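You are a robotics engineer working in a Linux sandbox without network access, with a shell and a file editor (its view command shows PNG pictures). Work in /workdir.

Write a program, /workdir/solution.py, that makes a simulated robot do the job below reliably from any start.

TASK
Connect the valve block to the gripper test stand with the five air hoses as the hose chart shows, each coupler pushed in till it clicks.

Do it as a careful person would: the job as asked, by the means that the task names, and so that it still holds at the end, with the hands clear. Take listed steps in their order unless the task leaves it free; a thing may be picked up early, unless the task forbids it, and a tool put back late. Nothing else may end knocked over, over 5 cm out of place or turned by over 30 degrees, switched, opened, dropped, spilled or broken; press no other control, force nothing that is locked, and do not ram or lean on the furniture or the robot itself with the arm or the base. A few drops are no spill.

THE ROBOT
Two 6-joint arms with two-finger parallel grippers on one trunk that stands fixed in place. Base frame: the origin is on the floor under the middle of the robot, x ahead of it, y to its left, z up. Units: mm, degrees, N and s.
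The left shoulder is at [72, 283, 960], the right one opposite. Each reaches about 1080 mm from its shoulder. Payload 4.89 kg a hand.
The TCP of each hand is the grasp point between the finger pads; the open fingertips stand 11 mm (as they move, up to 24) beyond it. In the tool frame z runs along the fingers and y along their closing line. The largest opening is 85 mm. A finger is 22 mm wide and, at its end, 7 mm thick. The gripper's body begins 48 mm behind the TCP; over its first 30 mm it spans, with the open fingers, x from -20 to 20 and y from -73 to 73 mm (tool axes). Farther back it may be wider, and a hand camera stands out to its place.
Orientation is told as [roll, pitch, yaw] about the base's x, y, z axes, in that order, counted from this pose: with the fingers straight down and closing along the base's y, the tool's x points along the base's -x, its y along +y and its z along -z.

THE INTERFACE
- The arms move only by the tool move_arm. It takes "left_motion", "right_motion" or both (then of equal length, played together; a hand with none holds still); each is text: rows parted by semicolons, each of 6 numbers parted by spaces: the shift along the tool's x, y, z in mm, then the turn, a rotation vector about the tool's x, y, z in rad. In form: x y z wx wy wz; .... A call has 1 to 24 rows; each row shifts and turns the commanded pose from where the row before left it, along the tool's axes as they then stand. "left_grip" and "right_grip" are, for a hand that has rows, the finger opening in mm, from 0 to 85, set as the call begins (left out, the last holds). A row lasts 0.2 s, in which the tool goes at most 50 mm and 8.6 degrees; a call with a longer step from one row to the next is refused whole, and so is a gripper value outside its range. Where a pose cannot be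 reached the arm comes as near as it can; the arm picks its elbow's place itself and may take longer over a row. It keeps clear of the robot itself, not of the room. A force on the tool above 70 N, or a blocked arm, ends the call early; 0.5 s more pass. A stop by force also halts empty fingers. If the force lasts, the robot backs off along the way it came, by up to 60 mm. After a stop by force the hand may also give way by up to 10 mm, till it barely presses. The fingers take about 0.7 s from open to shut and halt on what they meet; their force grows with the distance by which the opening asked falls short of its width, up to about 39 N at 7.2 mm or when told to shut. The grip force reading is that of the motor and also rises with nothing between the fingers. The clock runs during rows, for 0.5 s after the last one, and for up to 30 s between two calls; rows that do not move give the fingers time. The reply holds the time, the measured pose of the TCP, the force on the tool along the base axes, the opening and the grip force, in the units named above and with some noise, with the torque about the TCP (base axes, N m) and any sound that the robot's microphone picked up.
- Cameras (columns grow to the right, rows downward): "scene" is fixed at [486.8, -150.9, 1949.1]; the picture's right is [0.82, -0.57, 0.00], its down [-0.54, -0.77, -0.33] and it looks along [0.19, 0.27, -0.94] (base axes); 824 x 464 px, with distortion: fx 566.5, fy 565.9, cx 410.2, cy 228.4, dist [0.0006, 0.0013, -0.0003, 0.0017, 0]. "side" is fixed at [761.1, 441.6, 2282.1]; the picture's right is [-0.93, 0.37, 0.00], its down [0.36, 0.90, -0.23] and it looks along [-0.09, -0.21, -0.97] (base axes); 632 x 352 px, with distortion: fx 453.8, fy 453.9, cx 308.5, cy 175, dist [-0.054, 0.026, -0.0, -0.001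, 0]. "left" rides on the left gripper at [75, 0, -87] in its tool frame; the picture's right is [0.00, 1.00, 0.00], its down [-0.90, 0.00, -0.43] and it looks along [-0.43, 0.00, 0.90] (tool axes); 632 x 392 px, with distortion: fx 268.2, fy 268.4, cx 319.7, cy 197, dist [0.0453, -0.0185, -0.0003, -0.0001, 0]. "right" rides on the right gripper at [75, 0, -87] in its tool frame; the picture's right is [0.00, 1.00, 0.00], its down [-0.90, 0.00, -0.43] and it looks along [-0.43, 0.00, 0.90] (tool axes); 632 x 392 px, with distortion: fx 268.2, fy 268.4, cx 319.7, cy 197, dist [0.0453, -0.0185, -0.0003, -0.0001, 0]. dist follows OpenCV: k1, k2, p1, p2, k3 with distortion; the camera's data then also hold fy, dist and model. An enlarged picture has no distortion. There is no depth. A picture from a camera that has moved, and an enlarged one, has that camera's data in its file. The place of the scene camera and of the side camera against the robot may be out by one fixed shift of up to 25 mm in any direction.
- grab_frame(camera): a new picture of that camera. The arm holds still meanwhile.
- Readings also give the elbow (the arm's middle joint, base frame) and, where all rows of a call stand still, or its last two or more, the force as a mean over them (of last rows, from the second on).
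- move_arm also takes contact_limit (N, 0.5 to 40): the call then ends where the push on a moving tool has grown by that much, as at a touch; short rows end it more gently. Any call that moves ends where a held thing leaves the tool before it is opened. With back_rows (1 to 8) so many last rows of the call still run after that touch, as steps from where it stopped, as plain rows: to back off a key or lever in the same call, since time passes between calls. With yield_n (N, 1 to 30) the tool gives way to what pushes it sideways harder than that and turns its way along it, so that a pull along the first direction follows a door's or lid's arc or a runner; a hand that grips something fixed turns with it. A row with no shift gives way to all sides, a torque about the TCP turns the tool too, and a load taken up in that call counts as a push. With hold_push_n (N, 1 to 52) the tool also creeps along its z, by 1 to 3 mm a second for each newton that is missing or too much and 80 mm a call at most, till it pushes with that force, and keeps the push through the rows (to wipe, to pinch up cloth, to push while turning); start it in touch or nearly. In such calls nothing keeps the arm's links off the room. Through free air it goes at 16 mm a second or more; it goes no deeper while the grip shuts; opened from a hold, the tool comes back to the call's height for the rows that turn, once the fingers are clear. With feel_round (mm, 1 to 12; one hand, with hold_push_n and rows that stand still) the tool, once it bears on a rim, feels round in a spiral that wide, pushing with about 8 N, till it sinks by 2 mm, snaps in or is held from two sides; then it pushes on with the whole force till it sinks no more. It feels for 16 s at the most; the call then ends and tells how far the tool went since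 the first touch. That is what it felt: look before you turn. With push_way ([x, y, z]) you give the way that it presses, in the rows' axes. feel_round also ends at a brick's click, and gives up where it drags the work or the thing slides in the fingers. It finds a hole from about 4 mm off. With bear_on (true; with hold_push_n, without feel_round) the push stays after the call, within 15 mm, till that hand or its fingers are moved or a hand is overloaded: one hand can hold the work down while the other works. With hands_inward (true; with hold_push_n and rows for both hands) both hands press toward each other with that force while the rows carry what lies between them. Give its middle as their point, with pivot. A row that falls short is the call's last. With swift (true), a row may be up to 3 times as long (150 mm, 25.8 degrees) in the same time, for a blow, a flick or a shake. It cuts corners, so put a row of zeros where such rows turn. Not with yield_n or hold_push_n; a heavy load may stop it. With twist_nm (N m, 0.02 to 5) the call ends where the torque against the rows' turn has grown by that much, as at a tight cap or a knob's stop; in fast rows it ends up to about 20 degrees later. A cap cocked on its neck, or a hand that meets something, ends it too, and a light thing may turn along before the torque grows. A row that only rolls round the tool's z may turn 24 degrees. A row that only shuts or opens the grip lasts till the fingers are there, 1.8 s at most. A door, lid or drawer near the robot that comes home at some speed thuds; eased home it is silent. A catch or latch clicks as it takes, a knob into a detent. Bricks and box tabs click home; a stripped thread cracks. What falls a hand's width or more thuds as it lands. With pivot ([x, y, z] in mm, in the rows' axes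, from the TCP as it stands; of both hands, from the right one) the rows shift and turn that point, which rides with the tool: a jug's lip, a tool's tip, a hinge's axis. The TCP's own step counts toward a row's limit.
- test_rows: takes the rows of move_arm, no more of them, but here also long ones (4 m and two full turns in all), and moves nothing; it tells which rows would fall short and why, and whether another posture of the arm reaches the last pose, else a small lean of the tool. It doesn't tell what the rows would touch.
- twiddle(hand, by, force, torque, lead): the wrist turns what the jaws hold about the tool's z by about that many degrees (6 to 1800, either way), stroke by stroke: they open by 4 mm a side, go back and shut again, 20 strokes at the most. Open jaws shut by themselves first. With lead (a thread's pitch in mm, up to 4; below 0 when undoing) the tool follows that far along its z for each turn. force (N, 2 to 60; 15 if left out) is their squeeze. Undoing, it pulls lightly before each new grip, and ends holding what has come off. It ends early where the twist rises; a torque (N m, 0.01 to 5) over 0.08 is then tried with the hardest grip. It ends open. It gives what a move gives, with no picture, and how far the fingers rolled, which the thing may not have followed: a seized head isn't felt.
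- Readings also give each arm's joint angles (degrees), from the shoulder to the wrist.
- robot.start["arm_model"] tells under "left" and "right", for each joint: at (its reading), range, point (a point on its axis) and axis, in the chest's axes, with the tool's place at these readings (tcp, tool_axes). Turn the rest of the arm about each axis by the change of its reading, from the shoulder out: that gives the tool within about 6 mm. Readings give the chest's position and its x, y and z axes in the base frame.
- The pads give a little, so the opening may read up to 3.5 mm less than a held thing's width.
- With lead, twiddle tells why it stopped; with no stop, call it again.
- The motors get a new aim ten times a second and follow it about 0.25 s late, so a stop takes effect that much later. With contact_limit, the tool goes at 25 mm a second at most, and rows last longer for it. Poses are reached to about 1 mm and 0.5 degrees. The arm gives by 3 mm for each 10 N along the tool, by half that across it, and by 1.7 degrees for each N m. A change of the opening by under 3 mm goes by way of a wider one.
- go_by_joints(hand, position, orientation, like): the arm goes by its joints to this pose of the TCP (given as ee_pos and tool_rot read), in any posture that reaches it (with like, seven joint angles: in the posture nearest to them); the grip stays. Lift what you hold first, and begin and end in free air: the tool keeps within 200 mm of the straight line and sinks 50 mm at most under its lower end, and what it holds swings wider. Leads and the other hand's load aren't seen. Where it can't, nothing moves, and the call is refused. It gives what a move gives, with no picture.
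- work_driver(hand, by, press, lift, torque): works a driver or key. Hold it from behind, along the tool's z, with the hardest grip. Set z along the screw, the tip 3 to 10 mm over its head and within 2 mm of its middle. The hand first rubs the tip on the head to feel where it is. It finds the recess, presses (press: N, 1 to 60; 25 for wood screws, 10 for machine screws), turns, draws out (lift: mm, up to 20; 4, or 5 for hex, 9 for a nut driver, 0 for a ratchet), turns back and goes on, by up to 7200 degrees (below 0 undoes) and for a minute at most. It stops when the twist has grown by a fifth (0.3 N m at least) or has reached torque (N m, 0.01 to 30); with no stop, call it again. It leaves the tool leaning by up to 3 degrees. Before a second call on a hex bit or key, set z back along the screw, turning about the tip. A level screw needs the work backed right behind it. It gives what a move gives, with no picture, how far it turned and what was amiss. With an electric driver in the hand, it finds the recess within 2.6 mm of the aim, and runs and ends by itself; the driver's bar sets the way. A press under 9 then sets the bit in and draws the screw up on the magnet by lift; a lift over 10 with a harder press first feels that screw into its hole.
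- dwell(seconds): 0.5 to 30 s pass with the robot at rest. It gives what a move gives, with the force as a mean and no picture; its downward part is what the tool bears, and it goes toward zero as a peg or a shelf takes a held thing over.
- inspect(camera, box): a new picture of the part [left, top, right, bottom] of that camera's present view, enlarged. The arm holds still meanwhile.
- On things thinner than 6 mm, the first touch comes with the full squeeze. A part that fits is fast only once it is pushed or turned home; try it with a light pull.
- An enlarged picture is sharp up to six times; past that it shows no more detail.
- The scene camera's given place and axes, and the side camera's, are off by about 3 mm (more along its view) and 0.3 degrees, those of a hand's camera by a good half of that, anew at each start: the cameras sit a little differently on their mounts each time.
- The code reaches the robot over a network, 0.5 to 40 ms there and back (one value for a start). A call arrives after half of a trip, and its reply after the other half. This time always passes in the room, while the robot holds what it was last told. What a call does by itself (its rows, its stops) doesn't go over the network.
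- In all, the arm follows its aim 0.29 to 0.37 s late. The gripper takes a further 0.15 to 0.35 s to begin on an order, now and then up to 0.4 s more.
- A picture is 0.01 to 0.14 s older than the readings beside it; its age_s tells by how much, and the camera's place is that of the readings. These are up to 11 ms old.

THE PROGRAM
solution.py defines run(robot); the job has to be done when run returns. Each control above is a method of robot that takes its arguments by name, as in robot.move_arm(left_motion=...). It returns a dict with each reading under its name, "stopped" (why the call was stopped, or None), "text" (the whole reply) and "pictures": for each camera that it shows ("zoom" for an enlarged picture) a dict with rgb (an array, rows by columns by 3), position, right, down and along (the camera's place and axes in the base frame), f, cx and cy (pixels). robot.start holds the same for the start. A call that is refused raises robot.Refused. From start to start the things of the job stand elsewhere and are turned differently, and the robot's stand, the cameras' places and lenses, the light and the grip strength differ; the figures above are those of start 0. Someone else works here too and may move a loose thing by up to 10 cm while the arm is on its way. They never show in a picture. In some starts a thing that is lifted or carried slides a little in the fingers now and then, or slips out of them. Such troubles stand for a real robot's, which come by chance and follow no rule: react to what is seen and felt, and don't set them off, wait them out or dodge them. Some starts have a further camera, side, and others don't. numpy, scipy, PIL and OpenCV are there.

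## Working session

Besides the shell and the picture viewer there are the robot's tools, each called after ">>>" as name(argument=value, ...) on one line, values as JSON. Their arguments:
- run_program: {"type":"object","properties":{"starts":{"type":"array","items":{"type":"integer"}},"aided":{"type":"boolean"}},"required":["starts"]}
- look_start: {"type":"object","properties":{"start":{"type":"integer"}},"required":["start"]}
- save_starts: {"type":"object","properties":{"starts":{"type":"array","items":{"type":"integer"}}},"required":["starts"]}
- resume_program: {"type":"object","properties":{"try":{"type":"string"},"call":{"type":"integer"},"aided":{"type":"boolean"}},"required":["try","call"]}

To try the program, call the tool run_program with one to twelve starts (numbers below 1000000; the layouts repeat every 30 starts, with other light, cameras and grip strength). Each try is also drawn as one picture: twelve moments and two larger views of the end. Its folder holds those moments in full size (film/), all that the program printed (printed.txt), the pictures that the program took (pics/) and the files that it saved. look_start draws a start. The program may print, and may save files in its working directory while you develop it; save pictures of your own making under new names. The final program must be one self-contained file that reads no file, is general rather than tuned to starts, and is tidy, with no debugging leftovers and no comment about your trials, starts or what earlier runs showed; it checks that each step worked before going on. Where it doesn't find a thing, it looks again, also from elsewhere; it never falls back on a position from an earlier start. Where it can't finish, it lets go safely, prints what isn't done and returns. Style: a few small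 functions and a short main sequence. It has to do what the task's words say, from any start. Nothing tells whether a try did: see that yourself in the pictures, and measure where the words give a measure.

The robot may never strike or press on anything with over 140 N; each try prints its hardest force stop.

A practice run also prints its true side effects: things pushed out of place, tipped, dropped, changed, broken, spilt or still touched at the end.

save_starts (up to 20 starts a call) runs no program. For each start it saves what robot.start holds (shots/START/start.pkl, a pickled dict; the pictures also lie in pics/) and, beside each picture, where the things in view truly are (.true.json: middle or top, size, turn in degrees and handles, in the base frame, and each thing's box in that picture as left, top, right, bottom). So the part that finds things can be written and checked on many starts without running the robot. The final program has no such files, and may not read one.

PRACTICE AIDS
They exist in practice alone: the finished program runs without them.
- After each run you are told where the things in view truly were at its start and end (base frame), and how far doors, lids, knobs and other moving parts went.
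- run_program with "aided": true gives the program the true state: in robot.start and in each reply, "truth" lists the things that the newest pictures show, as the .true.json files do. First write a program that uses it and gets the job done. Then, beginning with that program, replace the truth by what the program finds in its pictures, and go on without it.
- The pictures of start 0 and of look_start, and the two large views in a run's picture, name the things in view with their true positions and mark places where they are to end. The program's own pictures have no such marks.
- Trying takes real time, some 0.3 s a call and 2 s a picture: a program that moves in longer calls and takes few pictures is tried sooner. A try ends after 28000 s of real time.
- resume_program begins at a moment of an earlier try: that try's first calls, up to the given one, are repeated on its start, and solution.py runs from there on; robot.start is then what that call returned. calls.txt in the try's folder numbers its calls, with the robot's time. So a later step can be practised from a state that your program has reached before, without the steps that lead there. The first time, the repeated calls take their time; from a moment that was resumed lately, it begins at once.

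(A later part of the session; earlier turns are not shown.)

```bash
cd /workdir; cat src/10_head.py src/15_arm.py src/20_rig.py
```

```text
"""Connects the valve block to the gripper test stand with five air hoses.

Lengths are in mm, angles in degrees, places in the robot's base frame.  All
looking is done with the hand cameras.
"""
import collections
import contextlib
import copy
import itertools
from dataclasses import dataclass, replace
from functools import partial

import cv2
import numpy as np
from PIL import Image, ImageDraw, ImageFont
from scipy import ndimage, optimize, spatial
from scipy.spatial.transform import Rotation

AHEAD, LEFT, UP = np.eye(3)
# The hoses' colours, as shares of the brightness of a white surface next to them.
SHADES = {"red": (0.82, 0.3, 0.29), "yellow": (1.0, 0.86, 0.33), "green": (0.33, 0.65, 0.43),
          "blue": (0.31, 0.47, 0.77), "black": (0.29, 0.29, 0.29)}
COLOURS = tuple(SHADES)
VALVE, STAND = 0, 1
BLOCK_NAMES = {VALVE: "valve block", STAND: "test stand"}
LABELS = {VALVE: ("1", "2", "3", "4", "5"), STAND: ("OPEN", "SHUT", "LIFT", "VAC", "BLOW")}

PORT_PITCH, PORT_HEIGHT = 40.0, 50.0
# A coupler along its axis, counted from the middle of its hexagonal body.
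PIN_TIP, COLLAR_FRONT, BODY_HALF, RELIEF_END = 26.0, 16.0, 12.0, -20.0
AXIS_HEIGHT, HOSE_RADIUS, HOSE_LENGTH = 6.0, 2.0, 440.0


class Trouble(Exception):
    """A step did not work out."""


def unit(v):
    return v / np.linalg.norm(v, axis=-1, keepdims=True)


def heading(yaw):
    angle = np.radians(yaw)
    return np.stack([np.cos(angle), np.sin(angle), 0 * angle], -1)


def bearing(v):
    return np.degrees(np.arctan2(v[..., 1], v[..., 0]))


def wrap(angle):
    return (angle + 180.0) % 360.0 - 180.0


def frame(yaw=0.0, pitch=0.0, roll=0.0):
    """Axes of a thing that heads along yaw, is rolled about that way and has its nose up by pitch."""
    angles = np.stack(np.broadcast_arrays(yaw, roll, np.negative(pitch)), -1)
    return Rotation.from_euler("ZXY", angles, degrees=True).as_matrix()


def tool(yaw=0.0, pitch=0.0, roll=0.0):
    """Tool axes: fingers down, their tips swung by pitch toward the heading."""
    return frame(yaw, pitch, roll) * [-1.0, 1.0, -1.0]


def pose_at(place, offset=(0, 0, 0), yaw=0.0, pitch=0.0, roll=0.0):
    """The pose (x, y, z, yaw, pitch, roll) that brings the tool's point offset to place."""
    return np.r_[place - tool(yaw, pitch, roll) @ offset, yaw, pitch, roll]


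def shifted(pose, by):
    return pose + np.r_[by, 0, 0, 0]


def track(poses, pace=45.0, turn=8.0):
    """The way through poses in even steps of at most pace and turn."""
    steps = [poses[0]]
    for a, b in zip(poses, poses[1:]):
        count = max(np.linalg.norm((b - a)[:3]) / pace, np.abs(b - a)[3:].sum() / turn)
        steps.extend(np.linspace(a, b, int(count) + 2)[1:])
    return np.array(steps)


@dataclass
class Box:
    """An upright box: bounds low and high in a frame at origin that is turned by yaw."""
    origin: np.ndarray
    yaw: float
    low: tuple
    high: tuple

    def corners(self):
        return self.origin + np.array(list(itertools.product(*zip(self.low, self.high)))) @ frame(self.yaw).T

    def distance(self, points):
        local = (points - self.origin) @ frame(self.yaw)
        out = np.maximum(np.array(self.low) - local, local - np.array(self.high))
        return np.linalg.norm(np.maximum(out, 0), axis=-1) + np.minimum(out.max(-1), 0)


class View:
    """A white-balanced picture with the geometry of its camera."""

    def __init__(self, picture):
        rgb = picture["rgb"].astype(np.float32)
        grey = rgb.mean(2)
        bright = rgb[(grey >= np.median(grey)) & (rgb.max(2) < 254)]
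        cast = np.median(bright / (bright.mean(1, keepdims=True) + 1), axis=0) if len(bright) else np.ones(3)
        self.rgb = (rgb / cast).astype(np.float32)
        self.position = np.array(picture["position"], float)
        self.axes = np.array([picture["right"], picture["down"], picture["along"]], float)
        self.focal = np.array([picture["f"], picture.get("fy", picture["f"])])
        self.centre = np.array([picture["cx"], picture["cy"]])
        self.dist = np.array(picture.get("dist", np.zeros(5)), float)
        self.hidden = np.zeros(grey.shape, np.uint8)

    def remounted(self, error):
        """This view with the camera shifted and turned by error, both in its own axes."""
        view = copy.copy(self)
        view.position = self.position + error[:3] @ self.axes
        view.axes = Rotation.from_rotvec(error[3:], degrees=True).as_matrix() @ self.axes
        return view

    def project(self, points):
        local = (np.asarray(points, float) - self.position) @ self.axes.T
        x, y = (local[..., i] / np.maximum(local[..., 2], 1.0) for i in (0, 1))
        k1, k2, p1, p2, k3 = self.dist
        r2 = np.minimum(x * x + y * y, 3.0)
        gain = 1 + r2 * (k1 + r2 * (k2 + r2 * k3))
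        u = x * gain + 2 * p1 * x * y + p2 * (r2 + 2 * x * x)
        v = y * gain + 2 * p2 * x * y + p1 * (r2 + 2 * y * y)
        return np.stack([u, v], -1) * self.focal + self.centre

    def rays(self, pixels):
        flat = (np.asarray(pixels, float).reshape(-1, 1, 2) - self.centre) / self.focal
        flat = cv2.undistortPoints(flat, np.eye(3), self.dist).reshape(-1, 2)
        return unit(np.c_[flat, np.ones(len(flat))] @ self.axes)

    def hide(self, corners, margin=2):
        """Marks the pixels that a convex thing covers."""
        hull = cv2.convexHull(np.clip(self.project(corners), -5000, 5000).round().astype(np.int32))
        cv2.fillConvexPoly(self.hidden, hull, 1)
        cv2.polylines(self.hidden, [hull], True, 1, 2 * margin)

    def sample(self, points, image=None, outside=0):
        """The picture's (or image's) values at a two-dimensional array of places."""
        uv = self.project(points).astype(np.float32)
        return cv2.remap(self.rgb if image is None else image, uv[..., 0], uv[..., 1],
                         cv2.INTER_LINEAR, borderValue=outside)

    def sees(self, points):
        return self.sample(points, 255 * self.hidden, 255) == 0


def grid(origin, row_way, rows, column_way, columns):
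    """Places origin + row * row_way + column * column_way."""
    return origin + np.multiply.outer(rows, row_way)[:, None] + np.multiply.outer(columns, column_way)[None]


def peaks(score, size, floor):
    """Row and column of the local maxima above floor, the highest first."""
    found = np.argwhere((score == ndimage.maximum_filter(score, size)) & (score > floor))
    return found[np.argsort(-score[tuple(found.T)])]


def brassiness(rgb):
    return np.minimum(0.85 * rgb[..., 0], rgb[..., 1]) - rgb[..., 2]


# ---------------------------------------------------------------- the arms

FINGERTIP, PAD_HALF = 24.0, 11.0
MOST_ROWS = 20  # keeps a call under half a turn, so that the wrist's whole turns can be counted from its readings
CAMERA, CAMERA_WAY = np.array([75.0, 0, -87]), np.array([-0.43, 0, 0.9])
WRIST_BACK, WRIST_LINK, WRIST_SIDE, UPPER_ARM, FOREARM = 242.0, 100.0, 134.0, 425.0, 392.0
# Balls (x, y, z, radius) in tool axes that cover the nearly shut gripper, its camera and the flange.
HAND = np.array([(x, side * y, z, r) for side in (-1, 1) for y, z, r, half in
                 [(16, 20, 4, 7), (20, 12, 7, 4), (20, 0, 7, 4), (22, -14, 10, 8), (34, -30, 12, 8),
                  (45, -46, 12, 8), (54, -62, 12, 8), (40, -80, 16, 6)] for x in (-half, half)]
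                + [(0, 0, z, 42) for z in (-115, -150, -195, -WRIST_BACK)] + [(75, 0, -92, 28), (-40, 0, -115, 25)])


class Arm:
    """One arm: its moves, its readings and the room that it takes up."""

    def __init__(self, robot, name):
        self.robot, self.name, self.side = robot, name, 1 if name == "left" else -1
        self.base = np.add(robot.start["chest position"], robot.start["arm_model"][name]["point"][0])
        self.home = np.r_[self.base + (290, -100, 320), 0, 0, 0]
        self.pose, self.mount, self.heard = self.home, np.zeros(6), set()
        self.read(robot.start)
        self.aim = self.pose

    def read(self, reply):
        turn = Rotation.from_euler("xyz", reply[f"{self.name}_tool_rot"], degrees=True)
        yaw, roll, dip = turn.as_euler("ZXY", degrees=True)
        self.pose = np.r_[reply[f"{self.name}_ee_pos"], self.pose[3] + wrap(yaw - self.pose[3]), -dip, roll]
        self.width, self.force = reply[f"{self.name}_gripper_width"], np.array(reply[f"{self.name}_ft_force"])

    def place_of(self, offset):
        return self.pose[:3] + np.asarray(offset) @ tool(*self.pose[3:]).T

    def call(self, control, **arguments):
        try:
            reply = getattr(self.robot, control)(**arguments)
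        except self.robot.Refused as reason:
            raise Trouble(f"the robot refused: {reason}") from reason
        self.heard |= {sound for sound in ("snap", "pop") if sound in reply["text"].partition("heard:")[2]}
        return reply

    def play(self, rows, grip=None, **options):
        """One call; tells whether it was cut short."""
        if grip is not None:
            options[f"{self.name}_grip"] = grip
        options[f"{self.name}_motion"] = ";".join(" ".join(f"{v:.5f}" for v in row) for row in rows)
        reply = self.call("move_arm", **options)
        self.read(reply)
        cut_short = bool(reply["stopped"]) or "now the measured one" in reply["text"]
        if cut_short:
            self.aim = self.pose
        return cut_short

    def move(self, *poses, pace=45.0, rest=1, **options):
        """Moves through poses; tells whether it was stopped on the way.

        The next move starts from the measured place but from the turn that was asked for,
        because correcting the wrist's small errors only makes new ones.
        """
        steps = track([self.aim, *poses], pace)
        axes = tool(*steps[:, 3:].T)
        shifts = np.einsum("nij,ni->nj", axes[:-1], np.diff(steps[:, :3], axis=0))
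        turns = Rotation.from_matrix(axes[:-1].transpose(0, 2, 1) @ axes[1:]).as_rotvec()
        rows = np.r_[np.c_[shifts, turns], np.zeros((rest, 6))]
        if any(self.play(part, **options) for part in np.array_split(rows, (len(rows) - 1) // MOST_ROWS + 1)):
            return True
        turned_as_asked = np.abs(self.pose - steps[-1])[3:].max() < 1
        self.aim = np.r_[self.pose[:3], (steps[-1] if turned_as_asked else self.pose)[3:]]
        return False

    def go(self, *poses, **options):
        """A move through free air that has to arrive."""
        if self.move(*poses, **options) or np.linalg.norm((self.pose - poses[-1])[:3]) > 25:
            raise Trouble(f"the {self.name} hand did not arrive")

    def bring(self, offset, place, tolerance):
        """Shifts the hand through free air till its point offset is at place."""
        for _ in range(4):
            miss = place - self.place_of(offset)
            if np.abs(miss).max() > tolerance:
                self.go(shifted(self.aim, miss), pace=20)

    def grip(self, opening):
        self.play(np.zeros((1, 6)), grip=opening)

    def look(self, box=None):
        """A picture from this hand, or an enlarged part of it, with the fingers marked as hidden."""
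        if box is None:
            view = View(self.call("grab_frame", camera=self.name)["pictures"][self.name])
        else:
            view = View(self.call("inspect", camera=self.name, box=list(box))["pictures"]["zoom"])
        view = view.remounted(self.mount)
        gap, tip = self.width / 2 - 2, np.interp(self.width, (0, 40, 85), (25, 23, 12))
        pad, links = [(12, gap + 12, tip), (12, gap + 20, tip - 38)], [(18, gap + 28, tip - 36), (22, 76, -52)]
        for side, part in itertools.product((-1, 1), (pad, links)):
            view.hide(self.place_of([(x, side * y, z) for half, outer, z in part
                                     for x in (-half, half) for y in (gap, outer)]))
        return view

    def clearance(self, poses, boxes):
        """For each pose the least gap between the arm and the boxes, or the limits of its reach."""
        axes = tool(*poses[:, 3:].T)
        wrist = poses[:, :3] - WRIST_BACK * axes[..., 2]
        out = wrist - self.base
        swing = bearing(out) + self.side * np.degrees(np.arcsin(WRIST_SIDE / np.hypot(*out[:, :2].T).clip(140)))
        outward = self.side * heading(swing + 90)
        inner = wrist - WRIST_LINK * self.side * unit(np.cross(axes[..., 2], outward))
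        outer = inner + WRIST_SIDE * outward
        span = np.linalg.norm(outer - self.base, axis=1, keepdims=True)
        line = (outer - self.base) / span
        along = (span ** 2 + UPPER_ARM ** 2 - FOREARM ** 2) / (2 * span)
        rise = np.sqrt(np.maximum(UPPER_ARM ** 2 - along ** 2, 0))
        elbow = self.base + along * line + rise * self.side * np.cross(line, outward)
        links = [(inner + wrist) / 2, inner, (inner + outer) / 2, outer + 22 * outward,
                 *np.linspace(outer, elbow, 8)]
        balls = np.concatenate([poses[:, None, :3] + HAND[:, :3] @ axes.transpose(0, 2, 1), np.stack(links, 1)], 1)
        radii = np.r_[HAND[:, 3], [44] * len(links)]
        spare = np.minimum(UPPER_ARM + FOREARM - 10 - span[:, 0], 2 * (172 - np.abs(poses[:, 3] - swing)))
        return np.min([(box.distance(balls) - radii).min(1) for box in boxes] + [spare.clip(-5)], axis=0)

    def least_gap(self, poses, boxes):
        return self.clearance(track(poses, pace=15), boxes).min()

    def nearest(self, pose, boxes):
        """The pose, drawn back toward the robot as far as it takes to be free and well within reach."""
        poses = np.array([shifted(pose, back * np.array([-1, 0, -0.3])) for back in range(0, 150, 5)])
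        return poses[np.minimum(self.clearance(poses, boxes), 10).argmax()]

    def travel(self, goal, boxes, **options):
        """Goes to goal by the first free way through the air: straight, or drawn back on the way."""
        back = [np.r_[self.home[0] + 100, pose[1], self.home[2] - 70, pose[3:]] for pose in (self.aim, goal)]
        ways = [[goal], [back[0], goal], [back[1], goal], [*back, goal], [self.home, goal]]
        enough = min(self.clearance(np.array([self.aim, goal]), boxes).min() - 2, 15)
        gaps = [min(self.least_gap([self.aim, *way], boxes), enough) for way in ways]
        if max(gaps) < min(enough, 0) - 3:
            raise Trouble(f"the {self.name} hand has no free way")
        self.go(*ways[np.argmax(gaps)], **options)


# ---------------------------------------------------------------- the two blocks

MOUNT_PLAY = np.array([10.0, 10.0, 13.0, 0.8, 0.8, 0.8])


@dataclass
class Block:
    """A row of five ports: the middle one's place, and the heading into the ports."""
    middle: np.ndarray
    yaw: float

    @property
    def left(self):
        return heading(self.yaw + 90)

    def port(self, index):
        """Ports count from 0 at the left."""
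        return self.middle + np.multiply.outer((2 - np.asarray(index)) * PORT_PITCH, self.left)

    def boxes(self):
        """The body, what is mounted on top of it, and its feet."""
        return [Box(self.middle, self.yaw, (0, -104, -PORT_HEIGHT), (78, 104, 34)),
                Box(self.middle, self.yaw, (6, -95, 34), (75, 95, 72)),
                Box(self.middle, self.yaw, (18, -130, -PORT_HEIGHT), (52, 130, 8 - PORT_HEIGHT))]


def fit_block(block, sightings):
    """The block whose ports best match sightings: (view, port index, pixel)."""
    def misses(q):
        trial = Block(q[:3], q[3])
        return np.concatenate([view.project(trial.port(i)) - pixel for view, i, pixel in sightings])

    fit = optimize.least_squares(misses, [*block.middle, block.yaw], loss="soft_l1", f_scale=0.5)
    return Block(fit.x[:3], fit.x[3])


def fit_mount(blocks, sightings):
    """A hand camera's mounting error and the blocks, fitted together to each block's sightings."""
    def unpack(q):
        return q[:6], [Block(part[:3], part[3]) for part in q[6:].reshape(-1, 4)]

    def misses(q):
        error, trial = unpack(q)
        return np.concatenate([error / MOUNT_PLAY] + [view.remounted(error).project(block.port(i)) - pixel
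                                                      for block, seen in zip(trial, sightings)
                                                      for view, i, pixel in seen])

    start = np.r_[np.zeros(6), np.ravel([[*block.middle, block.yaw] for block in blocks])]
    return unpack(optimize.least_squares(misses, start, loss="soft_l1", f_scale=0.5).x)


def find_rows(view, size):
    """Level rows of five evenly spaced brass spots of about that size in pixels."""
    brass = np.maximum(brassiness(view.rgb), 0) / np.median(view.rgb)
    blob = cv2.GaussianBlur(brass, (0, 0), size / 2) - cv2.GaussianBlur(brass, (0, 0), size)
    spots = peaks(blob, 2 * size - 1, 0.008)[:60, ::-1].astype(float)
    if len(spots) < 5:
        return
    rays = view.rays(spots)
    below = -rays[:, 2] > 0.1
    spots, level = spots[below], rays[below] / -rays[below, 2:]
    for a, b in itertools.permutations(level, 2):
        yaw, drop = bearing(a - b) - 90, 4 * PORT_PITCH / np.linalg.norm(a - b)
        if abs(yaw) < 25 and 80 < drop < 400:
            block = Block(view.position + drop * (a + b) / 2, yaw)
            gaps = np.linalg.norm(view.project(block.port(range(5)))[:, None] - spots, axis=2)
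            if gaps.min(1).max() < size / 2:
                yield fit_block(block, [(view, i, spots[j]) for i, j in enumerate(gaps.argmin(1))])


def find_blocks(view):
    """The valve block and the stand: two rows of brass rings side by side, or None."""
    rows = [row for size in (6, 9, 13) for row in find_rows(view, size) if len(sight_rings(view, row)) > 3]
    pairs = [(a, b) for a, b in itertools.permutations(rows, 2)
             if abs(a.middle[2] - b.middle[2]) < 15 and 200 < a.middle[1] - b.middle[1] < 400]
    return min(pairs, key=lambda pair: abs(pair[0].middle[2] - pair[1].middle[2]), default=None)


def sight_rings(view, block, step=0.25, reach=8.0):
    """Sightings of the block's free ports, each found by matching a ring on the face."""
    span = np.arange(-12, 12.01, step)
    ring = cv2.GaussianBlur((abs(np.hypot(*np.meshgrid(span, span)) - 5.9) < 2.8).astype(np.float32), (0, 0), 2)
    wide, sightings = np.arange(-12 - reach, 12.01 + reach, step), []
    for i in range(5):
        places = grid(block.port(i), UP, wide, block.left, wide)
        match = cv2.matchTemplate(brassiness(view.sample(places)), ring, cv2.TM_CCOEFF_NORMED)
        top = np.maximum(match - match.max() + 0.03, 0)
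        up, left = np.array(ndimage.center_of_mass(top)) * step - reach
        place = block.port(i) + up * UP + left * block.left
        if match.max() > 0.6 and view.sees(grid(place, UP, span[::8], block.left, span[::8])).all():
            sightings.append((view, i, view.project(place)))
    return sightings
```

```bash
cd /workdir; cat src/30_table.py src/35_chart.py
```

```text
# ---------------------------------------------------------------- the table and what lies on it

LAMP_BOX, LAMP_HANDLE, WALL_GAP, HEADROOM = (200.0, 268.0), (60.0, 315.0), 90.0, 560.0
DISC = cv2.getStructuringElement(cv2.MORPH_ELLIPSE, (23, 23))


@dataclass
class Bench:
    """The table's height, the limits of its free top, and the fixed things round it."""
    height: float
    front: float
    back: float
    right: float
    left: float
    boxes: list

    def margin(self, places):
        """How far places lie inside the limits."""
        x, y = places[..., 0], places[..., 1]
        return np.minimum(np.minimum(x - self.front, self.back - x), np.minimum(y - self.right, self.left - y))


def first_drop(profile, least=0.18):
    """The index at which a profile of log brightness first drops sharply, else its length."""
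    drop = profile[:-8] - profile[8:]
    found = np.flatnonzero((drop > least) & (drop == ndimage.maximum_filter(drop, 7)))
    return found[0] + 4 if len(found) else len(profile)


def find_bench(view, valve, stand):
    """Follows the bright table top outward from the blocks, to its edges and to the lamp box."""
    foot = (valve.middle + stand.middle) / 2 - PORT_HEIGHT * UP
    places = grid(foot, -AHEAD, np.arange(450.0), LEFT, np.arange(-600.0, 601))
    plain = cv2.morphologyEx(view.sample(places)[..., 2], cv2.MORPH_CLOSE, np.ones((19, 19)))
    light = np.log(cv2.GaussianBlur(plain, (0, 0), 1.5) + 5)
    across = np.median(light[20:220], axis=0)
    left, right = first_drop(across[850:]) + 250, first_drop(across[350::-1]) + 250
    depth = first_drop(np.median(light[200:, 450:750], axis=1)) + 200
    boxes = [Box(foot, 0, (-depth, -right - LAMP_BOX[0], 0), (150, -right, LAMP_BOX[1])),
             Box(foot, 0, (-depth, -right - LAMP_BOX[0], 0), (150, -right - LAMP_HANDLE[0], LAMP_HANDLE[1])),
             Box(foot, 0, (-1000, left + WALL_GAP, 0), (1000, 2000, 2000)),
             Box(foot, 0, (135, -2000, 0), (1000, 2000, 2000)),
             Box(foot, 0, (-70, -2000, HEADROOM), (1000, -115, 2000))]
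    return Bench(foot[2], foot[0] - depth, foot[0] + 120, foot[1] - right, foot[1] + left, boxes)


def relative_shades(rgb, seen):
    """The colours as shares of those of the bare table round about; white where nothing is seen."""
    dimmest = cv2.GaussianBlur(rgb.min(2), (0, 0), 1) * seen
    bare = seen & (dimmest > 0.85 * cv2.morphologyEx(dimmest, cv2.MORPH_CLOSE, DISC))
    weight = bare.astype(np.float32)
    table = cv2.GaussianBlur(rgb * weight[..., None], (0, 0), 6) + 1e-4 * np.median(rgb[seen], axis=0)
    shades = rgb * (cv2.GaussianBlur(weight, (0, 0), 6) + 1e-4)[..., None] / table
    return np.where(seen[..., None], np.minimum(shades, 1.15), 1).astype(np.float32)


def name_colours(shades):
    """For each shade the index of the hose colour that it is most like."""
    def tint(rgb):
        return rgb - rgb.mean(-1, keepdims=True)

    match = tint(shades) @ unit(tint(np.array(list(SHADES.values()))[:-1])).T
    return np.where(match.max(-1) > 0.02 + 0.11 * shades.mean(-1), match.argmax(-1), COLOURS.index("black"))


class Map:
    """What lies at a height over the table, between the corners low and high, from above at a pixel a mm."""

    def __init__(self, views, bench, low, high, height=AXIS_HEIGHT):
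        self.origin = np.array([low[0], low[1], bench.height + height])
        self.places = grid(self.origin, AHEAD, np.arange(high[0] - low[0]), LEFT, np.arange(high[1] - low[1]))
        self.shades = np.ones(self.places.shape, np.float32)
        self.seen = np.zeros(self.places.shape[:2], bool)
        for view in views:
            seen = view.sees(self.places) & (bench.margin(self.places) > 6)
            if seen.any():
                fresh = seen & ~self.seen
                self.shades[fresh] = relative_shades(view.sample(self.places), seen)[fresh]
                self.seen |= seen
        smooth = cv2.GaussianBlur(self.shades, (0, 0), 0.7)
        names = name_colours(smooth)
        palest = np.where(names == COLOURS.index("black"), 0.72, 0.82)
        cover = np.clip((palest - smooth.min(2)) / 0.25, 0, 1).astype(np.float32)
        self.layers = {colour: cover * (names == i) for i, colour in enumerate(COLOURS)}

    def at(self, image, places):
        """The image's values at a two-dimensional array of places."""
        index = (places - self.origin).astype(np.float32)
        return cv2.remap(image, index[..., 1], index[..., 0], cv2.INTER_LINEAR, borderMode=cv2.BORDER_REPLICATE)

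    def patch(self, image, place, yaw, along, across):
        """The image round place, its rows running along the heading yaw."""
        return self.at(image, grid(place, heading(yaw), along, heading(yaw + 90), across))

    def fit_coupler(self, colour, place, yaws, reach, front=32):
        """The likeness, middle and heading of the coupler that, up to front, best matches within reach of place.

        On a coloured coupler tint counts for more than darkness, or a black hose next to it would draw the match.
        """
        along, across = np.arange(-32.0 - reach, front + 1 + reach), np.arange(-11.0 - reach, 12 + reach)
        mix = np.float32(np.eye(3) - 0.2 * (colour != "black"))
        model, fits = coupler_picture(colour)[:33 + front] @ mix, []
        for yaw in yaws:
            patch = self.patch(self.shades, place, yaw, along, across) @ mix
            match = cv2.matchTemplate(patch, model, cv2.TM_CCOEFF_NORMED)
            ahead, aside = np.array(np.unravel_index(match.argmax(), match.shape)) - reach
            fits.append((match.max(), place + ahead * heading(yaw) + aside * heading(yaw + 90), yaw))
        return max(fits, key=lambda fit: fit[0])

    def couplers(self, colour):
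        """Middle and heading of the couplers of a colour, the surest first."""
        bulk, fits = cv2.GaussianBlur(self.layers[colour], (0, 0), 4), []
        for row, column in peaks(bulk, 15, 0.55)[:8]:
            _, place, yaw = self.fit_coupler(colour, self.places[row, column], range(-180, 180, 10), 9)
            fits.append(self.fit_coupler(colour, place, yaw + np.arange(-8, 9), 2))
        found, solid = [], self.layers[colour] * (1 - self.shades.min(2))
        for likeness, place, yaw in sorted(fits, key=lambda fit: -fit[0]):
            body = self.patch(solid, place, yaw, np.arange(-9.0, 10), np.arange(-4.0, 5))
            if likeness > 0.6 and body.mean() > 0.45 and all(np.linalg.norm(place - p) > 12 for p, _ in found):
                found.append((place, wrap(yaw)))
        return found

    def fit_hose(self, colour, place, yaw, reach=10):
        """How well a straight piece of hose fits near place, and its middle and heading."""
        fits, dark = [], self.layers[colour] * (1 - self.shades.min(2))
        for turn in range(-24, 25, 3):
            strip = self.patch(dark, place, yaw + turn, np.arange(-14.0, 15), np.arange(-reach - 1.0, reach + 2))
            profile = np.convolve(strip.mean(0), np.ones(3) / 3, "valid")
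            fits.append((profile.max(), place + (profile.argmax() - reach) * heading(yaw + turn + 90), yaw + turn))
        return max(fits, key=lambda fit: fit[0])

    def finger_room(self, colour, place, yaw, on_hose, ahead):
        """How far to both sides nothing else lies, so far ahead of a hose or a coupler's middle at place.

        A coupler that is crossed by a hose has no room.
        """
        along, across = np.mgrid[-20:23 + int(ahead), -30:31]
        layers = {name: self.patch(layer, place, yaw, along[:, 0], across[0]) for name, layer in self.layers.items()}
        others = sum(layer * ((name != colour) | (np.abs(across) > 11)) for name, layer in layers.items()) > 0.7
        if not on_hose and others[(np.abs(along) < 10) & (np.abs(across) < 5)].sum() > 12:
            return 0.0
        own_shape = np.abs(across) <= (3 if on_hose else np.where(np.abs(along) <= COLLAR_FRONT + 2, 8, 6))
        gaps = (np.abs(across) + 1.5 * np.maximum(np.abs(along - ahead) - PAD_HALF - 3, 0))[others & ~own_shape]
        return np.sort(gaps)[7] if len(gaps) > 7 else 30.0

    def room(self, ignored=None):
        """For each pixel the distance to the nearest thing, but for those of an ignored colour."""
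        things = sum(layer for colour, layer in self.layers.items() if colour != ignored) > 0.7
        things = cv2.morphologyEx(things.astype(np.uint8), cv2.MORPH_OPEN, np.ones((2, 2)))
        return ndimage.distance_transform_edt(self.seen & (things == 0)).astype(np.float32)

    def trace(self, colour, place, yaw, step=5.0):
        """Places along the hose that leaves place at the heading yaw, as far as it can be followed."""
        layer, points, lost = cv2.GaussianBlur(self.layers[colour], (0, 0), 1.2), [place], 0
        turns = np.arange(-30.0, 31, 3)
        while lost < 6 and len(points) * step < HOSE_LENGTH:
            rays = points[-1] + np.multiply.outer(np.arange(2.0, 16, 2), heading(yaw + turns))
            support = self.at(layer, rays).mean(0) - 1e-3 * np.abs(turns)
            lost = lost + 1 if support.max() < 0.1 else 0
            yaw += 0 if lost else turns[support.argmax()]
            points.append(points[-1] + step * heading(yaw))
        return np.array(points[:len(points) - lost])


def coupler_picture(colour):
    """How a coupler looks from above, its pin toward the last row."""
    picture = np.ones((65, 23, 3), np.float32)
    along, across = np.mgrid[-32:33, -11:12]
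    for start, stop, half, shade in [(-32, RELIEF_END, HOSE_RADIUS, SHADES[colour]), (RELIEF_END, 0, 3.5, 0.2),
                                     (0, PIN_TIP - 1, 2.5, 0.55), (0, COLLAR_FRONT, 5, (0.7, 0.6, 0.38)),
                                     (-BODY_HALF, BODY_HALF, 6.5, SHADES[colour])]:
        picture[(along >= start) & (along <= stop) & (np.abs(across) <= half)] = shade
    return cv2.GaussianBlur(picture, (0, 0), 1.2)


# ---------------------------------------------------------------- reading the chart and the labels

CHART_BEHIND, CHART_LEAN = 105.0, 17.0


def glyphs(ink):
    """The lettering in a picture of ink, cut out and brought to a standard size and contrast."""
    marks = np.argwhere(ink >= 0.5 * np.percentile(ink, 98))[:, ::-1]
    cut = cv2.getRectSubPix(ink, (3.5 * marks.std(0) + 2).astype(int).tolist(), marks.mean(0).tolist())
    small = cv2.GaussianBlur(cv2.resize(cut, (48, 16), interpolation=cv2.INTER_AREA), (0, 0), 1.2)
    return unit((small - small.mean()).ravel() + 1e-6)


def lettered(text):
    page = Image.new("L", (320, 100))
    ImageDraw.Draw(page).text((10, 10), text, 255, ImageFont.load_default(64), stroke_width=2)
    return glyphs(np.asarray(page, np.float32))


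def likeness_to(texts, patch):
    """How much the lettering in a patch of picture is like each of the texts."""
    grey = cv2.GaussianBlur(patch.mean(2), (0, 0), 0.8)
    return np.array([lettered(text) for text in texts]) @ glyphs(np.abs(grey - np.median(grey[[0, -1]])))


def best_order(likeness):
    """For each of five signs the index of the text that it bears, each text used once."""
    signs, texts = optimize.linear_sum_assignment(likeness, maximize=True)
    log('   signs', texts, '\n', np.array2string(np.asarray(likeness), precision=2))  #DBG
    if np.asarray(likeness)[signs, texts].mean() < 0.4:
        raise Trouble("the lettering cannot be read")
    return texts


def read_labels(views, block, texts):
    """For each port the index of the text above it."""
    rows, half = [], min(19.5, 9.0 * len(texts[0]))
    for port in block.port(range(5)):
        places = grid(port, UP, np.arange(32.0, 13.5, -0.3), block.left, np.arange(half, -half, -0.3))
        best = sorted(views, key=lambda view: -view.sees(places).mean())[:2]
        rows.append(np.mean([likeness_to(texts, view.sample(places)) for view in best], axis=0))
    return best_order(rows)


def chart_plane(blocks):
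    """Places a mm apart on a plane that leans back behind the blocks as a chart on an easel does."""
    foot = (blocks[VALVE].middle + blocks[STAND].middle) / 2 + CHART_BEHIND * AHEAD
    return grid(foot, frame(pitch=-CHART_LEAN)[:, 2], np.arange(330.0, 20, -1), LEFT, np.arange(300.0, -300, -1))


def find_bars(view, places):
    """Left, top, width and height of the chart's five colour bars in places, from the top down."""
    rgb = view.sample(places)
    paper = cv2.morphologyEx(rgb.min(2), cv2.MORPH_CLOSE, np.ones((27, 3)))
    ink = cv2.morphologyEx(np.uint8((rgb.min(2) < 0.7 * paper) & view.sees(places)), cv2.MORPH_CLOSE, np.ones((1, 7)))
    stats = cv2.connectedComponentsWithStats(ink, connectivity=4)[2][1:]
    bars = [(left, top, width, height) for left, top, width, height, area in stats
            if 100 < width < 200 and 10 < height < 26 and area > 0.6 * width * height]
    for bar in bars:
        stack = [other for other in bars if abs(other[0] - bar[0]) < 12 and abs(other[2] - bar[2]) < 20]
        if len(stack) == 5:
            return sorted(stack, key=lambda other: other[1])
    raise Trouble("the hose chart was not found")


def read_chart(view, places):
    """For each hose colour the index of its valve's number and of its word on the stand."""
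    numbers, words, shades = [], [], []
    for left, top, width, height in find_bars(view, places):
        middle, half = places[top + height // 2, left + width // 2], width / 2
        up, rows = unit(places[0, 0] - places[1, 0]), np.arange(12.5, -12.6, -0.3)
        number, word = (grid(middle, up, rows, -LEFT, np.arange(start, stop, 0.3))
                        for start, stop in ((-half - 50, -half - 8), (half + 6, half + 68)))
        if not (view.sees(number).all() and view.sees(word).all()):
            raise Trouble("the hose chart is partly hidden")
        numbers.append(likeness_to(LABELS[VALVE], view.sample(number)))
        words.append(likeness_to(LABELS[STAND], view.sample(word)))
        bar = view.sample(places[top + 4:top + height - 4, left + 8:left + 28])
        shades.append(np.median(bar, axis=(0, 1)) / np.percentile(view.sample(number), 70, axis=(0, 1)))
    colours = [COLOURS[i] for i in name_colours(np.array(shades))]
    if len(set(colours)) < 5:
        raise Trouble("the chart's colours cannot be told apart")
    return dict(zip(colours, zip(best_order(numbers), best_order(words))))
```

```bash
cd /workdir; cat src/50_plan.py
```

```text
# ---------------------------------------------------------------- planning

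OPENING, HOSE_OPENING, GRIP_BEHIND, FINGER_THICKNESS = 20.0, 14.0, 2.0, 7.0
HOVER, CARRY, SIGHTING, FINGER_WAY = 120.0, 64.0, 55.0, 18.0
# How the hand may stand to what it grips, the handiest first: pitch, roll, skew, and how far the fingertips
# stay over the table.  Raised fingertips take a coupler without the hoses that lie next to it.
FLIPS, PORT_ROLLS = (0, 180, -180), (0, 7, -7, 14, -14)
PLUG_STANCES = [(pitch, roll, 0, 0) for roll in (0, 5, -5) for pitch in (6, 14)]
UPRIGHT_STANCES = list(itertools.product((0, 10, -10, 20, 30), [0], FLIPS, [0]))
SHIFT_STANCES = (UPRIGHT_STANCES + list(itertools.product((0, 14, -14), (9, -9), FLIPS, [0]))
                 + list(itertools.product((0, 7, -7), [0], FLIPS, [3.6])))
HOSE_STANCES = UPRIGHT_STANCES + [(pitch, 0, flip + skew, 0) for pitch in (20, 30, 40)
                                  for skew in (25, -25, 45, -45) for flip in FLIPS]


@dataclass(eq=False)
class End:
    """An end of a hose: the block that it is meant for, its coupler's pose, and places along the hose."""
    colour: str
    block: int
    middle: np.ndarray
    yaw: float
    hose: np.ndarray = None
    in_sight: bool = True

    @property
    def key(self):
        return self.colour, self.block

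    @property
    def side(self):
        """The sign of y on the side of its partner that this end belongs on."""
        return 1 if self.block == VALVE else -1

    @property
    def tail(self):
        return self.middle + RELIEF_END * heading(self.yaw)

    def box(self):
        return Box(self.middle, self.yaw, (RELIEF_END, -7, -AXIS_HEIGHT), (COLLAR_FRONT, 7, AXIS_HEIGHT))


@dataclass
class Grasp:
    """A grip on an end at place, which lies so far behind the coupler's middle and heads along yaw.

    Fingers that come down ahead of the coupler run in along the table, which parts it from a neighbour.
    """
    arm: Arm
    end: End
    place: np.ndarray
    yaw: float
    behind: float
    pitch: float = 0.0
    roll: float = 0.0
    skew: float = 0.0
    raised: float = 0.0

    @property
    def on_hose(self):
        return self.behind > BODY_HALF

    @property
    def run_in(self):
        return max(-self.behind - 10, 0)

    @property
    def slant(self):
        return abs(np.sin(np.radians(self.skew)))

    @property
    def opening(self):
        return HOSE_OPENING + 25 * self.slant if self.on_hose else OPENING

    @property
    def room_needed(self):
        return 2.0 if self.raised else self.opening / 2 + FINGER_THICKNESS + PAD_HALF * self.slant

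    def room(self, table):
        middle = self.place if self.on_hose else self.place + self.behind * heading(self.yaw)
        return table.finger_room(self.end.colour, middle, self.yaw, self.on_hose, max(-self.behind, 0))

    def pose(self):
        """The hand's pose for this grip; a hose is gripped with the fingertips' lowest corners."""
        upward = tool(0, self.pitch, self.roll)[2]
        height, corner = (HOSE_RADIUS, (PAD_HALF - 2) * np.sign(self.pitch)) if self.on_hose else (AXIS_HEIGHT, 0)
        lowest = np.abs(upward) @ (PAD_HALF, self.opening / 2 + FINGER_THICKNESS, FINGERTIP)
        offset = (corner, 0, (height - self.raised - lowest - upward[0] * corner) / upward[2])
        return pose_at(self.place + (height - AXIS_HEIGHT) * UP, offset, self.yaw + self.skew, self.pitch, self.roll)

    def at(self, middle, yaw):
        """The same grip with the coupler lying elsewhere."""
        return replace(self, place=middle - (self.behind + self.run_in) * heading(yaw), yaw=yaw)

    def tip(self, pose):
        """Where the pin's tip is in tool axes, if the fingers shut at pose."""
        tip = (self.place + (PIN_TIP + self.behind) * heading(self.yaw) - pose[:3]) @ tool(*pose[3:])
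        return tip * (1, 0, 1)

    def holds(self):
        """Whether the fingers are as far apart as what they grip is thick."""
        return 1 < self.arm.width < 5.5 if self.on_hose else 10.5 < self.arm.width < 15.5

    def is_like(self, other):
        return self.raised == other.raised and np.linalg.norm(self.place - other.place) < 15


@dataclass
class Move:
    """A grasp, the same grip where it is to be let go (with none, it goes into its port), and how high it travels."""
    grasp: Grasp
    release: Grasp = None
    height: float = CARRY


def wound(yaw, block):
    """A coupler's heading, counted so that turning it back to zero puts no loop into its hose."""
    return wrap(yaw - 60) + 60 if block == VALVE else wrap(yaw + 60) - 60


def hose_curve(a, b):
    """A guess at the places along a hose between the ends a and b."""
    t, handles = np.linspace(0, 1, 45)[:, None], np.arange(20.0, 330, 15)[:, None, None]
    curves = ((1 - t) ** 3 * a.tail + 3 * t * (1 - t) ** 2 * (a.tail - handles * heading(a.yaw))
              + t ** 3 * b.tail + 3 * t ** 2 * (1 - t) * (b.tail - handles * heading(b.yaw)))
    lengths = np.linalg.norm(np.diff(curves, axis=1), axis=2).sum(1)
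    return curves[np.abs(lengths - HOSE_LENGTH).argmin()]


def apart(a, b):
    """The distance between places as seen from above."""
    return np.linalg.norm((a - b)[..., :2], axis=-1)


def gap_to(curve, places):
    return apart(places[..., None, :], curve).min(-1, initial=1000)


def gap_to_hull(curves, places):
    """How far places lie outside the area that the curves span."""
    if not curves:
        return np.full(len(places), np.inf)
    sides = spatial.ConvexHull(np.concatenate(curves)[:, :2]).equations
    return (places[:, :2] @ sides[:, :2].T + sides[:, 2]).max(1)


def turning(hose):
    """By how much a hose turns to the left along its way; zero if only a part of it is known."""
    steps = np.diff(hose, axis=0)
    return wrap(np.diff(bearing(steps))).sum() * (np.linalg.norm(steps, axis=1).sum() > 0.9 * HOSE_LENGTH)


def drag(moved, other):
    """How far a loose end is pulled along when the other end of its hose is put at moved."""
    bend = np.abs(wrap(moved.yaw - bearing(moved.tail - other.tail)))
    return np.maximum(apart(moved.tail, other.tail) + 0.75 * bend - 400, 0)


def first(things):
    return next(filter(None, things), None)


class Planner:
    """Knows what is plugged in and what lies where, and chooses the next move."""

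    def __init__(self, arms, blocks, bench, ports):
        self.arms, self.blocks, self.bench, self.ports = arms, blocks, bench, ports
        self.plugged, self.doubtful = set(), set()
        self.ends, self.table, self.order = [], None, ()
        self.moved, self.failed = collections.defaultdict(list), []
        self.crowding = False

    def undone(self):
        """The ends that are not known to be latched in their ports."""
        return (self.ports.keys() - self.plugged) | self.doubtful

    def seat(self, colour, block):
        """That end as it sits in its port."""
        port, yaw = self.blocks[block].port(self.ports[colour, block]), self.blocks[block].yaw
        return End(colour, block, port - COLLAR_FRONT * heading(yaw), yaw)

    def arc(self, colour):
        """Where that hose will lie once it is connected."""
        return hose_curve(self.seat(colour, VALVE), self.seat(colour, STAND))

    def ends_of(self, colour):
        return [end for end in self.ends if end.colour == colour]

    def partner(self, end):
        return first(other for other in self.ends_of(end.colour) if other.block != end.block) or self.seat(
            end.colour, 1 - end.block)

    def covered_by(self, curve, colour):
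        """The loose couplers of other hoses that a hose along curve would lie on or next to."""
        return [end for end in self.ends if end.colour != colour and gap_to(curve, end.middle) < 30]

    def lies_under(self, end, colour):
        """Whether the end's hose passes under the loose hose of that colour where it first meets it, not far away."""
        places = ndimage.zoom(end.hose[:60], (5, 1), order=1, mode="nearest")
        near = np.any([gap_to(other.hose, places) < 5 for other in self.ends_of(colour)], axis=0)
        darkening = 1 - self.table.at(self.table.shades, places[None])[0]
        own, other = (darkening @ np.linalg.pinv(1 - np.array([SHADES[end.colour], SHADES[colour]]))).T
        return (other > own + 0.1)[ndimage.label(near)[0] == 1].any()

    def fixtures(self):
        return [box for block in self.blocks for box in block.boxes()]

    def obstacles(self, arm, *ignored):
        """What this arm has to keep clear of, but for some loose ends."""
        idle = [Box(other.home[:3], 0, (-150, -100, -30), (60, 100, 400)) for other in self.arms if other is not arm]
        ends = [self.seat(*key) for key in self.plugged] + [e for e in self.ends if e.in_sight and e not in ignored]
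        return self.bench.boxes + self.fixtures() + idle + [end.box() for end in ends]

    # What the arms can do

    def least_gap(self, grasp):
        """The least gap round the arm on its way to the grasp; running in, it may nudge loose ends."""
        arm, pose = grasp.arm, grasp.pose()
        poses = np.array([shifted(pose, height * UP) for height in (0, 30, 60, 90, HOVER)])
        gap = arm.clearance(poses, self.obstacles(arm, grasp.end)).min()
        if grasp.run_in:
            ran_in = shifted(pose, -grasp.run_in * heading(grasp.yaw))
            gap = min(gap, arm.least_gap([ran_in], self.obstacles(arm, *self.ends)))
        return gap

    def is_possible(self, grasp, gap=3):
        return not any(map(grasp.is_like, self.failed)) and self.least_gap(grasp) > gap

    def within_reach(self, end, middles, yaws):
        """For each of these ways that the coupler might lie, whether an arm could get at it."""
        poses = np.c_[middles + (FINGERTIP - AXIS_HEIGHT) * UP, yaws, np.tile(PLUG_STANCES[0][:2], (len(yaws), 1))]
        gaps = [[arm.clearance(shifted(poses, height * UP), self.obstacles(arm, end)) for height in (0, HOVER)]
                for arm in self.arms]
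        return np.min(gaps, axis=1).max(0) > 5

    def grasps_at(self, end, site, stances):
        """The grips at a site (place, yaw, behind) that the fingers and an arm have room for."""
        room = np.inf if self.crowding else Grasp(self.arms[0], end, *site).room(self.table)
        for stance, arm in itertools.product(stances, self.arms):
            grasp = Grasp(arm, end, *site, *stance)
            if self.bench.margin(grasp.place) > 15 and room > grasp.room_needed + 1.5 and self.is_possible(grasp):
                yield grasp

    def coupler_grasps(self, end, stances, behind=GRIP_BEHIND):
        if end.in_sight:
            yield from self.grasps_at(end, (end.middle - behind * heading(end.yaw), end.yaw, behind), stances)

    def hose_grasps(self, end):
        hose = end.hose
        for i in range(4, min(len(hose) - 3, 64), 2):
            site = hose[i], end.yaw + wrap(bearing(hose[i - 2] - hose[i + 2]) - end.yaw), 5.0 * i - RELIEF_END
            yield from itertools.islice(self.grasps_at(end, site, HOSE_STANCES), 3)

    def lift(self, grasp):
        """The poses that take a gripped coupler out from under any hose over its pin, up, and off the blocks."""
        drawn_back = shifted(grasp.pose(), 18 * UP - (18 + grasp.run_in) * heading(grasp.yaw))
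        pose = shifted(drawn_back, (CARRY - 18) * UP)
        clear = min(block.middle[0] for block in self.blocks) - SIGHTING - PIN_TIP
        return [drawn_back, pose, np.r_[min(pose[0], clear), pose[1:]]]

    def approach(self, grasp, tip):
        """The poses in front of the port, far and near, with the pin's tip at that place in the hand."""
        seat, boxes = self.seat(*grasp.end.key), self.obstacles(grasp.arm, grasp.end)
        inward = heading(seat.yaw)
        port = seat.middle + COLLAR_FRONT * inward
        places = (port - SIGHTING * inward + (CARRY + AXIS_HEIGHT - PORT_HEIGHT) * UP, port - 5 * inward)
        ways = ([pose_at(place, tip, seat.yaw, grasp.pitch, roll) for place in places] for roll in PORT_ROLLS)
        return first(way for way in ways if grasp.arm.least_gap([*way, shifted(way[-1], 12 * inward)], boxes) > 0)

    def delivery(self, move):
        """The poses from the grasp to the release."""
        up = [shifted(move.grasp.pose(), move.height * UP)] if move.grasp.on_hose else self.lift(move.grasp)
        return [*up, shifted(move.release.pose(), move.height * UP), move.release.pose()]

    def can_deliver(self, move):
        arm, way = move.grasp.arm, [*self.delivery(move), shifted(move.release.pose(), HOVER * UP)]
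        return arm.least_gap(way, self.obstacles(arm, *(self.ends if move.grasp.on_hose else [move.grasp.end]))) > 1

    # The kinds of move

    def press_move(self, seat, behind=9.0):
        """A move that pushes a coupler in again which hangs in its port, or None."""
        grasps = (Grasp(arm, seat, seat.middle - behind * heading(seat.yaw), seat.yaw, behind, 6, roll, raised=-5)
                  for roll in PORT_ROLLS for arm in self.arms)
        return first(Move(grasp) for grasp in grasps if self.is_possible(grasp, 0))

    def plug_move(self, end):
        """A move that takes the end straight into its port, or None."""
        for grasp in [] if self.crowding else self.coupler_grasps(end, PLUG_STANCES):
            poses = self.approach(grasp, grasp.tip(grasp.pose()))
            if poses and grasp.arm.least_gap([*self.lift(grasp), poses[0]], self.obstacles(grasp.arm, end)) > 1:
                return Move(grasp)
        return None

    def spots(self, end, earlier):
        """Free places to lay the end down at, the best first.

        Good ones are new and away from where the earlier hoses will hang.  Going straight back along its own hose
        would push that off the table, going up to its partner would loop it, and going over a hose that lies on it
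        would wind the two together.
        """
        other, seat = self.partner(end), self.seat(*end.key)
        arcs = [self.arc(colour) for colour in COLOURS if colour in earlier or not self.ends_of(colour)]
        tried = np.reshape([move.release.place for move in self.moved[end.key]], (-1, 3))
        places = np.tile(self.table.places[::15, ::15].reshape(-1, 3), (2, 1))
        room = np.tile(self.table.room(end.colour)[::15, ::15].ravel(), 2)
        span, away = apart(places, other.middle), wound(bearing(places - other.middle), end.block)
        share = np.maximum(np.minimum(span / 370, 1), np.repeat((0.0, 1.0), len(places) // 2))
        spot = replace(end, middle=places, yaw=share * np.clip(away, -110, 110))
        cost = (0.3 * apart(places, seat.middle) + 0.15 * apart(places, end.middle) + 0.3 * np.abs(spot.yaw)
                + 6 * np.maximum(50 - room, 0) + 8 * np.maximum(50 - gap_to_hull(arcs, places), 0)
                + 3 * drag(spot, other) + 2 * np.maximum(90 - gap_to(tried, places), 0)
                + 2.5 * np.maximum(110 - apart(places, end.middle - 180 * heading(end.yaw)), 0)
                + 2.5 * np.maximum(min(apart(end.middle, other.middle), 160) - span, 0))
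        free = ((room > 22) & (self.bench.margin(places) > 50) & (places[:, 0] < seat.middle[0] - 55) & (span > 60)
                & (apart(places, end.middle) > 28) & (end.side * (places - other.middle)[:, 1] > 25))
        if other.key in self.plugged:
            free &= span < 350
        else:
            other_seat = self.seat(*other.key)
            cost += 3 * np.maximum(end.side * (other_seat.middle - places)[:, 1] + 40, 0) + 2 * drag(other_seat, spot)
        free[free] = self.within_reach(end, places[free], spot.yaw[free])
        rated, on_top = [], [e for e in self.ends if e.colour != end.colour and self.lies_under(end, e.colour)]
        for i in np.flatnonzero(free)[np.argsort(cost[free])][:80]:
            moved = replace(end, middle=places[i], yaw=spot.yaw[i])
            curve = hose_curve(moved, other)
            overhang = max(-self.bench.margin(curve).min(), 0)
            crossed = sum(gap_to(e.hose, curve).min() < 7 for e in self.ends if e.colour in earlier)
            crossed += sum(gap_to(e.hose, np.linspace(end.middle, moved.middle)).min() < 7 for e in on_top)
            rated.append((cost[i] + 150 * (len(self.covered_by(curve, end.colour)) + crossed) + 2 * overhang, moved))
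        return [moved for _, moved in sorted(rated, key=lambda pair: pair[0])]

    def shift_move(self, end, *keep_clear, run_in=False):
        """A move that lays the coupler down in the open, clear of the hoses that go in before it, or None."""
        sites = [(UPRIGHT_STANCES, -24), (UPRIGHT_STANCES, -40)] if run_in else [(SHIFT_STANCES, GRIP_BEHIND)]
        grasps = list(itertools.islice((grasp for site in sites for grasp in self.coupler_grasps(end, *site)), 6))
        spots = self.spots(end, self.order[:self.order.index(end.colour)] + keep_clear) if grasps else []
        moves = (Move(grasp, grasp.at(spot.middle, spot.yaw)) for spot in spots for grasp in grasps)
        return first(filter(self.can_deliver, moves))

    def pulls(self, end):
        """Ways to draw the end along by its hose: the cost, the move, and the coupler's pose after it.

        The fingers stay just over the table where nothing is in their way, and else go over the other hoses.
        """
        other, room = self.partner(end), self.table.room(end.colour)
        ways = range(-80, 81, 20) if end.middle[0] < self.bench.front + 30 else range(100, 261, 20)
        for grasp, way, length in itertools.product(self.hose_grasps(end), ways, range(45, 260, 25)):
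            place = grasp.place + length * heading(way)
            yaw = grasp.yaw + wrap(bearing(end.middle - place) - grasp.yaw)
            middle, drawn = place + grasp.behind * heading(yaw), apart(place, end.middle) - grasp.behind
            slack = HOSE_LENGTH + BODY_HALF - grasp.behind - apart(place, other.tail)
            if drawn < 30 or self.bench.margin(place) < 20 or (slack < 50 and other.key in self.plugged):
                continue
            *passed, landing = self.table.at(room, np.array([[*np.linspace(grasp.place, place, 20)[2:], middle]]))[0]
            if passed[-1] > FINGER_WAY:
                low, pushed = min(passed) > FINGER_WAY, apart(grasp.place, other.tail) - apart(place, other.tail)
                to_edge = other.middle[0] + min(place[0] - grasp.place[0], 0) - self.bench.front
                cost = (0.3 * grasp.behind + 0.2 * (length + abs(yaw - grasp.yaw)) + abs(grasp.pitch) - 50 * low
                        + max(pushed, 0) - 0.5 * min(slack, 0) - 4 * min(landing, 34) + 2 * max(40 - to_edge, 0))
                release = replace(grasp, place=place, yaw=grasp.yaw + np.clip(yaw - grasp.yaw, -40, 40))
                yield cost, Move(grasp, release, 8 if low else 50), middle, yaw

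    def pull_move(self, end):
        """A move that draws a coupler which cannot be gripped into the open by its hose, or None."""
        options = list(self.pulls(end))
        if not options:
            return None
        costs, moves, middles, yaws = zip(*options)
        costs = costs - 120 * self.within_reach(end, np.array(middles), yaws)
        return first(filter(self.can_deliver, (moves[i] for i in np.argsort(costs))))

    # Choosing

    def make_way(self, end, *keep_clear):
        """Shifts the end, or else pulls it, or else runs in on it; three moves of a kind make that kind yield."""
        shift, pull = partial(self.shift_move, end, *keep_clear), partial(self.pull_move, end)
        run_in, pulled = partial(shift, run_in=True), [move.grasp.on_hose for move in self.moved[end.key][-3:]]
        kinds = ((pull, shift, run_in) if pulled == [False] * 3 else
                 (shift, run_in, pull) if pulled == [True] * 3 else (shift, pull, run_in))
        return first(kind() for kind in kinds)

    def strain(self, end):
        """How far plugging this end in first would drag its partner along; passing over it counts for more."""
        seat, other = self.seat(*end.key), self.partner(end)
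        ahead, aside, _ = seat.middle - other.middle
        return drag(seat, other) + 1000 * (end.side * aside < 55 - 0.3 * np.clip(ahead, 50, 250))

    def steps(self, colour):
        """The moves that would bring this hose on, the most pressing first; None for one that is not possible.

        Couplers that the hose would cover are laid aside, unless it lies on their hoses already, and both its ends
        are got ready before one is plugged in.
        """
        for end in self.covered_by(self.arc(colour), colour):
            if len(self.moved[end.key]) < 2 and not self.lies_under(end, colour):
                yield self.make_way(end, colour)
        end, *others = sorted(self.ends_of(colour), key=self.strain)
        plug = self.plug_move(end)
        if plug is None:
            yield self.make_way(end)
        elif others and self.strain(end) > 45 and len(self.moved[end.key]) < 4:
            yield self.shift_move(end)
        for other in others:
            if len(self.moved[other.key]) < 4 and not self.plug_move(other):
                yield self.make_way(other)
        yield plug

    def hindrance(self, colour, later):
        """How awkward it is to connect a hose before a later one."""
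        ends, later_ends, layer = self.ends_of(colour), self.ends_of(later), self.table.layers[later]
        gaps = gap_to(self.arc(colour), np.array([end.middle for end in later_ends]))
        near = np.arange(-16.0, 17)
        beset = sum(self.table.patch(layer, end.middle, end.yaw, near, near).sum() > 20 for end in ends)
        underneath = self.table.at(layer, ends[0].hose[None]).max() > 0.5
        way = sum(apart(end.middle, self.seat(*end.key).middle) for end in ends)
        return (np.clip((42 - gaps) / 20, 0, 1).sum() + 0.6 * beset + 0.4 * underneath + 0.002 * way
                + 20 * (len(later_ends) == 1))

    def choose(self, stuck):
        """The next move, taking the hoses one at a time in the order in which they hinder each other least.

        When stuck once, the fingers may push other hoses aside; when stuck twice, a begun hose is left for later.
        """
        self.crowding = stuck == 1
        colours = [colour for colour in COLOURS if self.ends_of(colour)]
        costs = {pair: self.hindrance(*pair) for pair in itertools.permutations(colours, 2)}
        self.order = min(itertools.permutations(colours),
                         key=lambda order: sum(costs[pair] for pair in itertools.combinations(order, 2)))
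        begun = [colour for colour in self.order if len(self.ends_of(colour)) == 1 and stuck < 2]
        return (first(self.press_move(self.seat(*key)) for key in sorted(self.doubtful))
                or first(move for colour in begun or self.order for move in self.steps(colour)))
```

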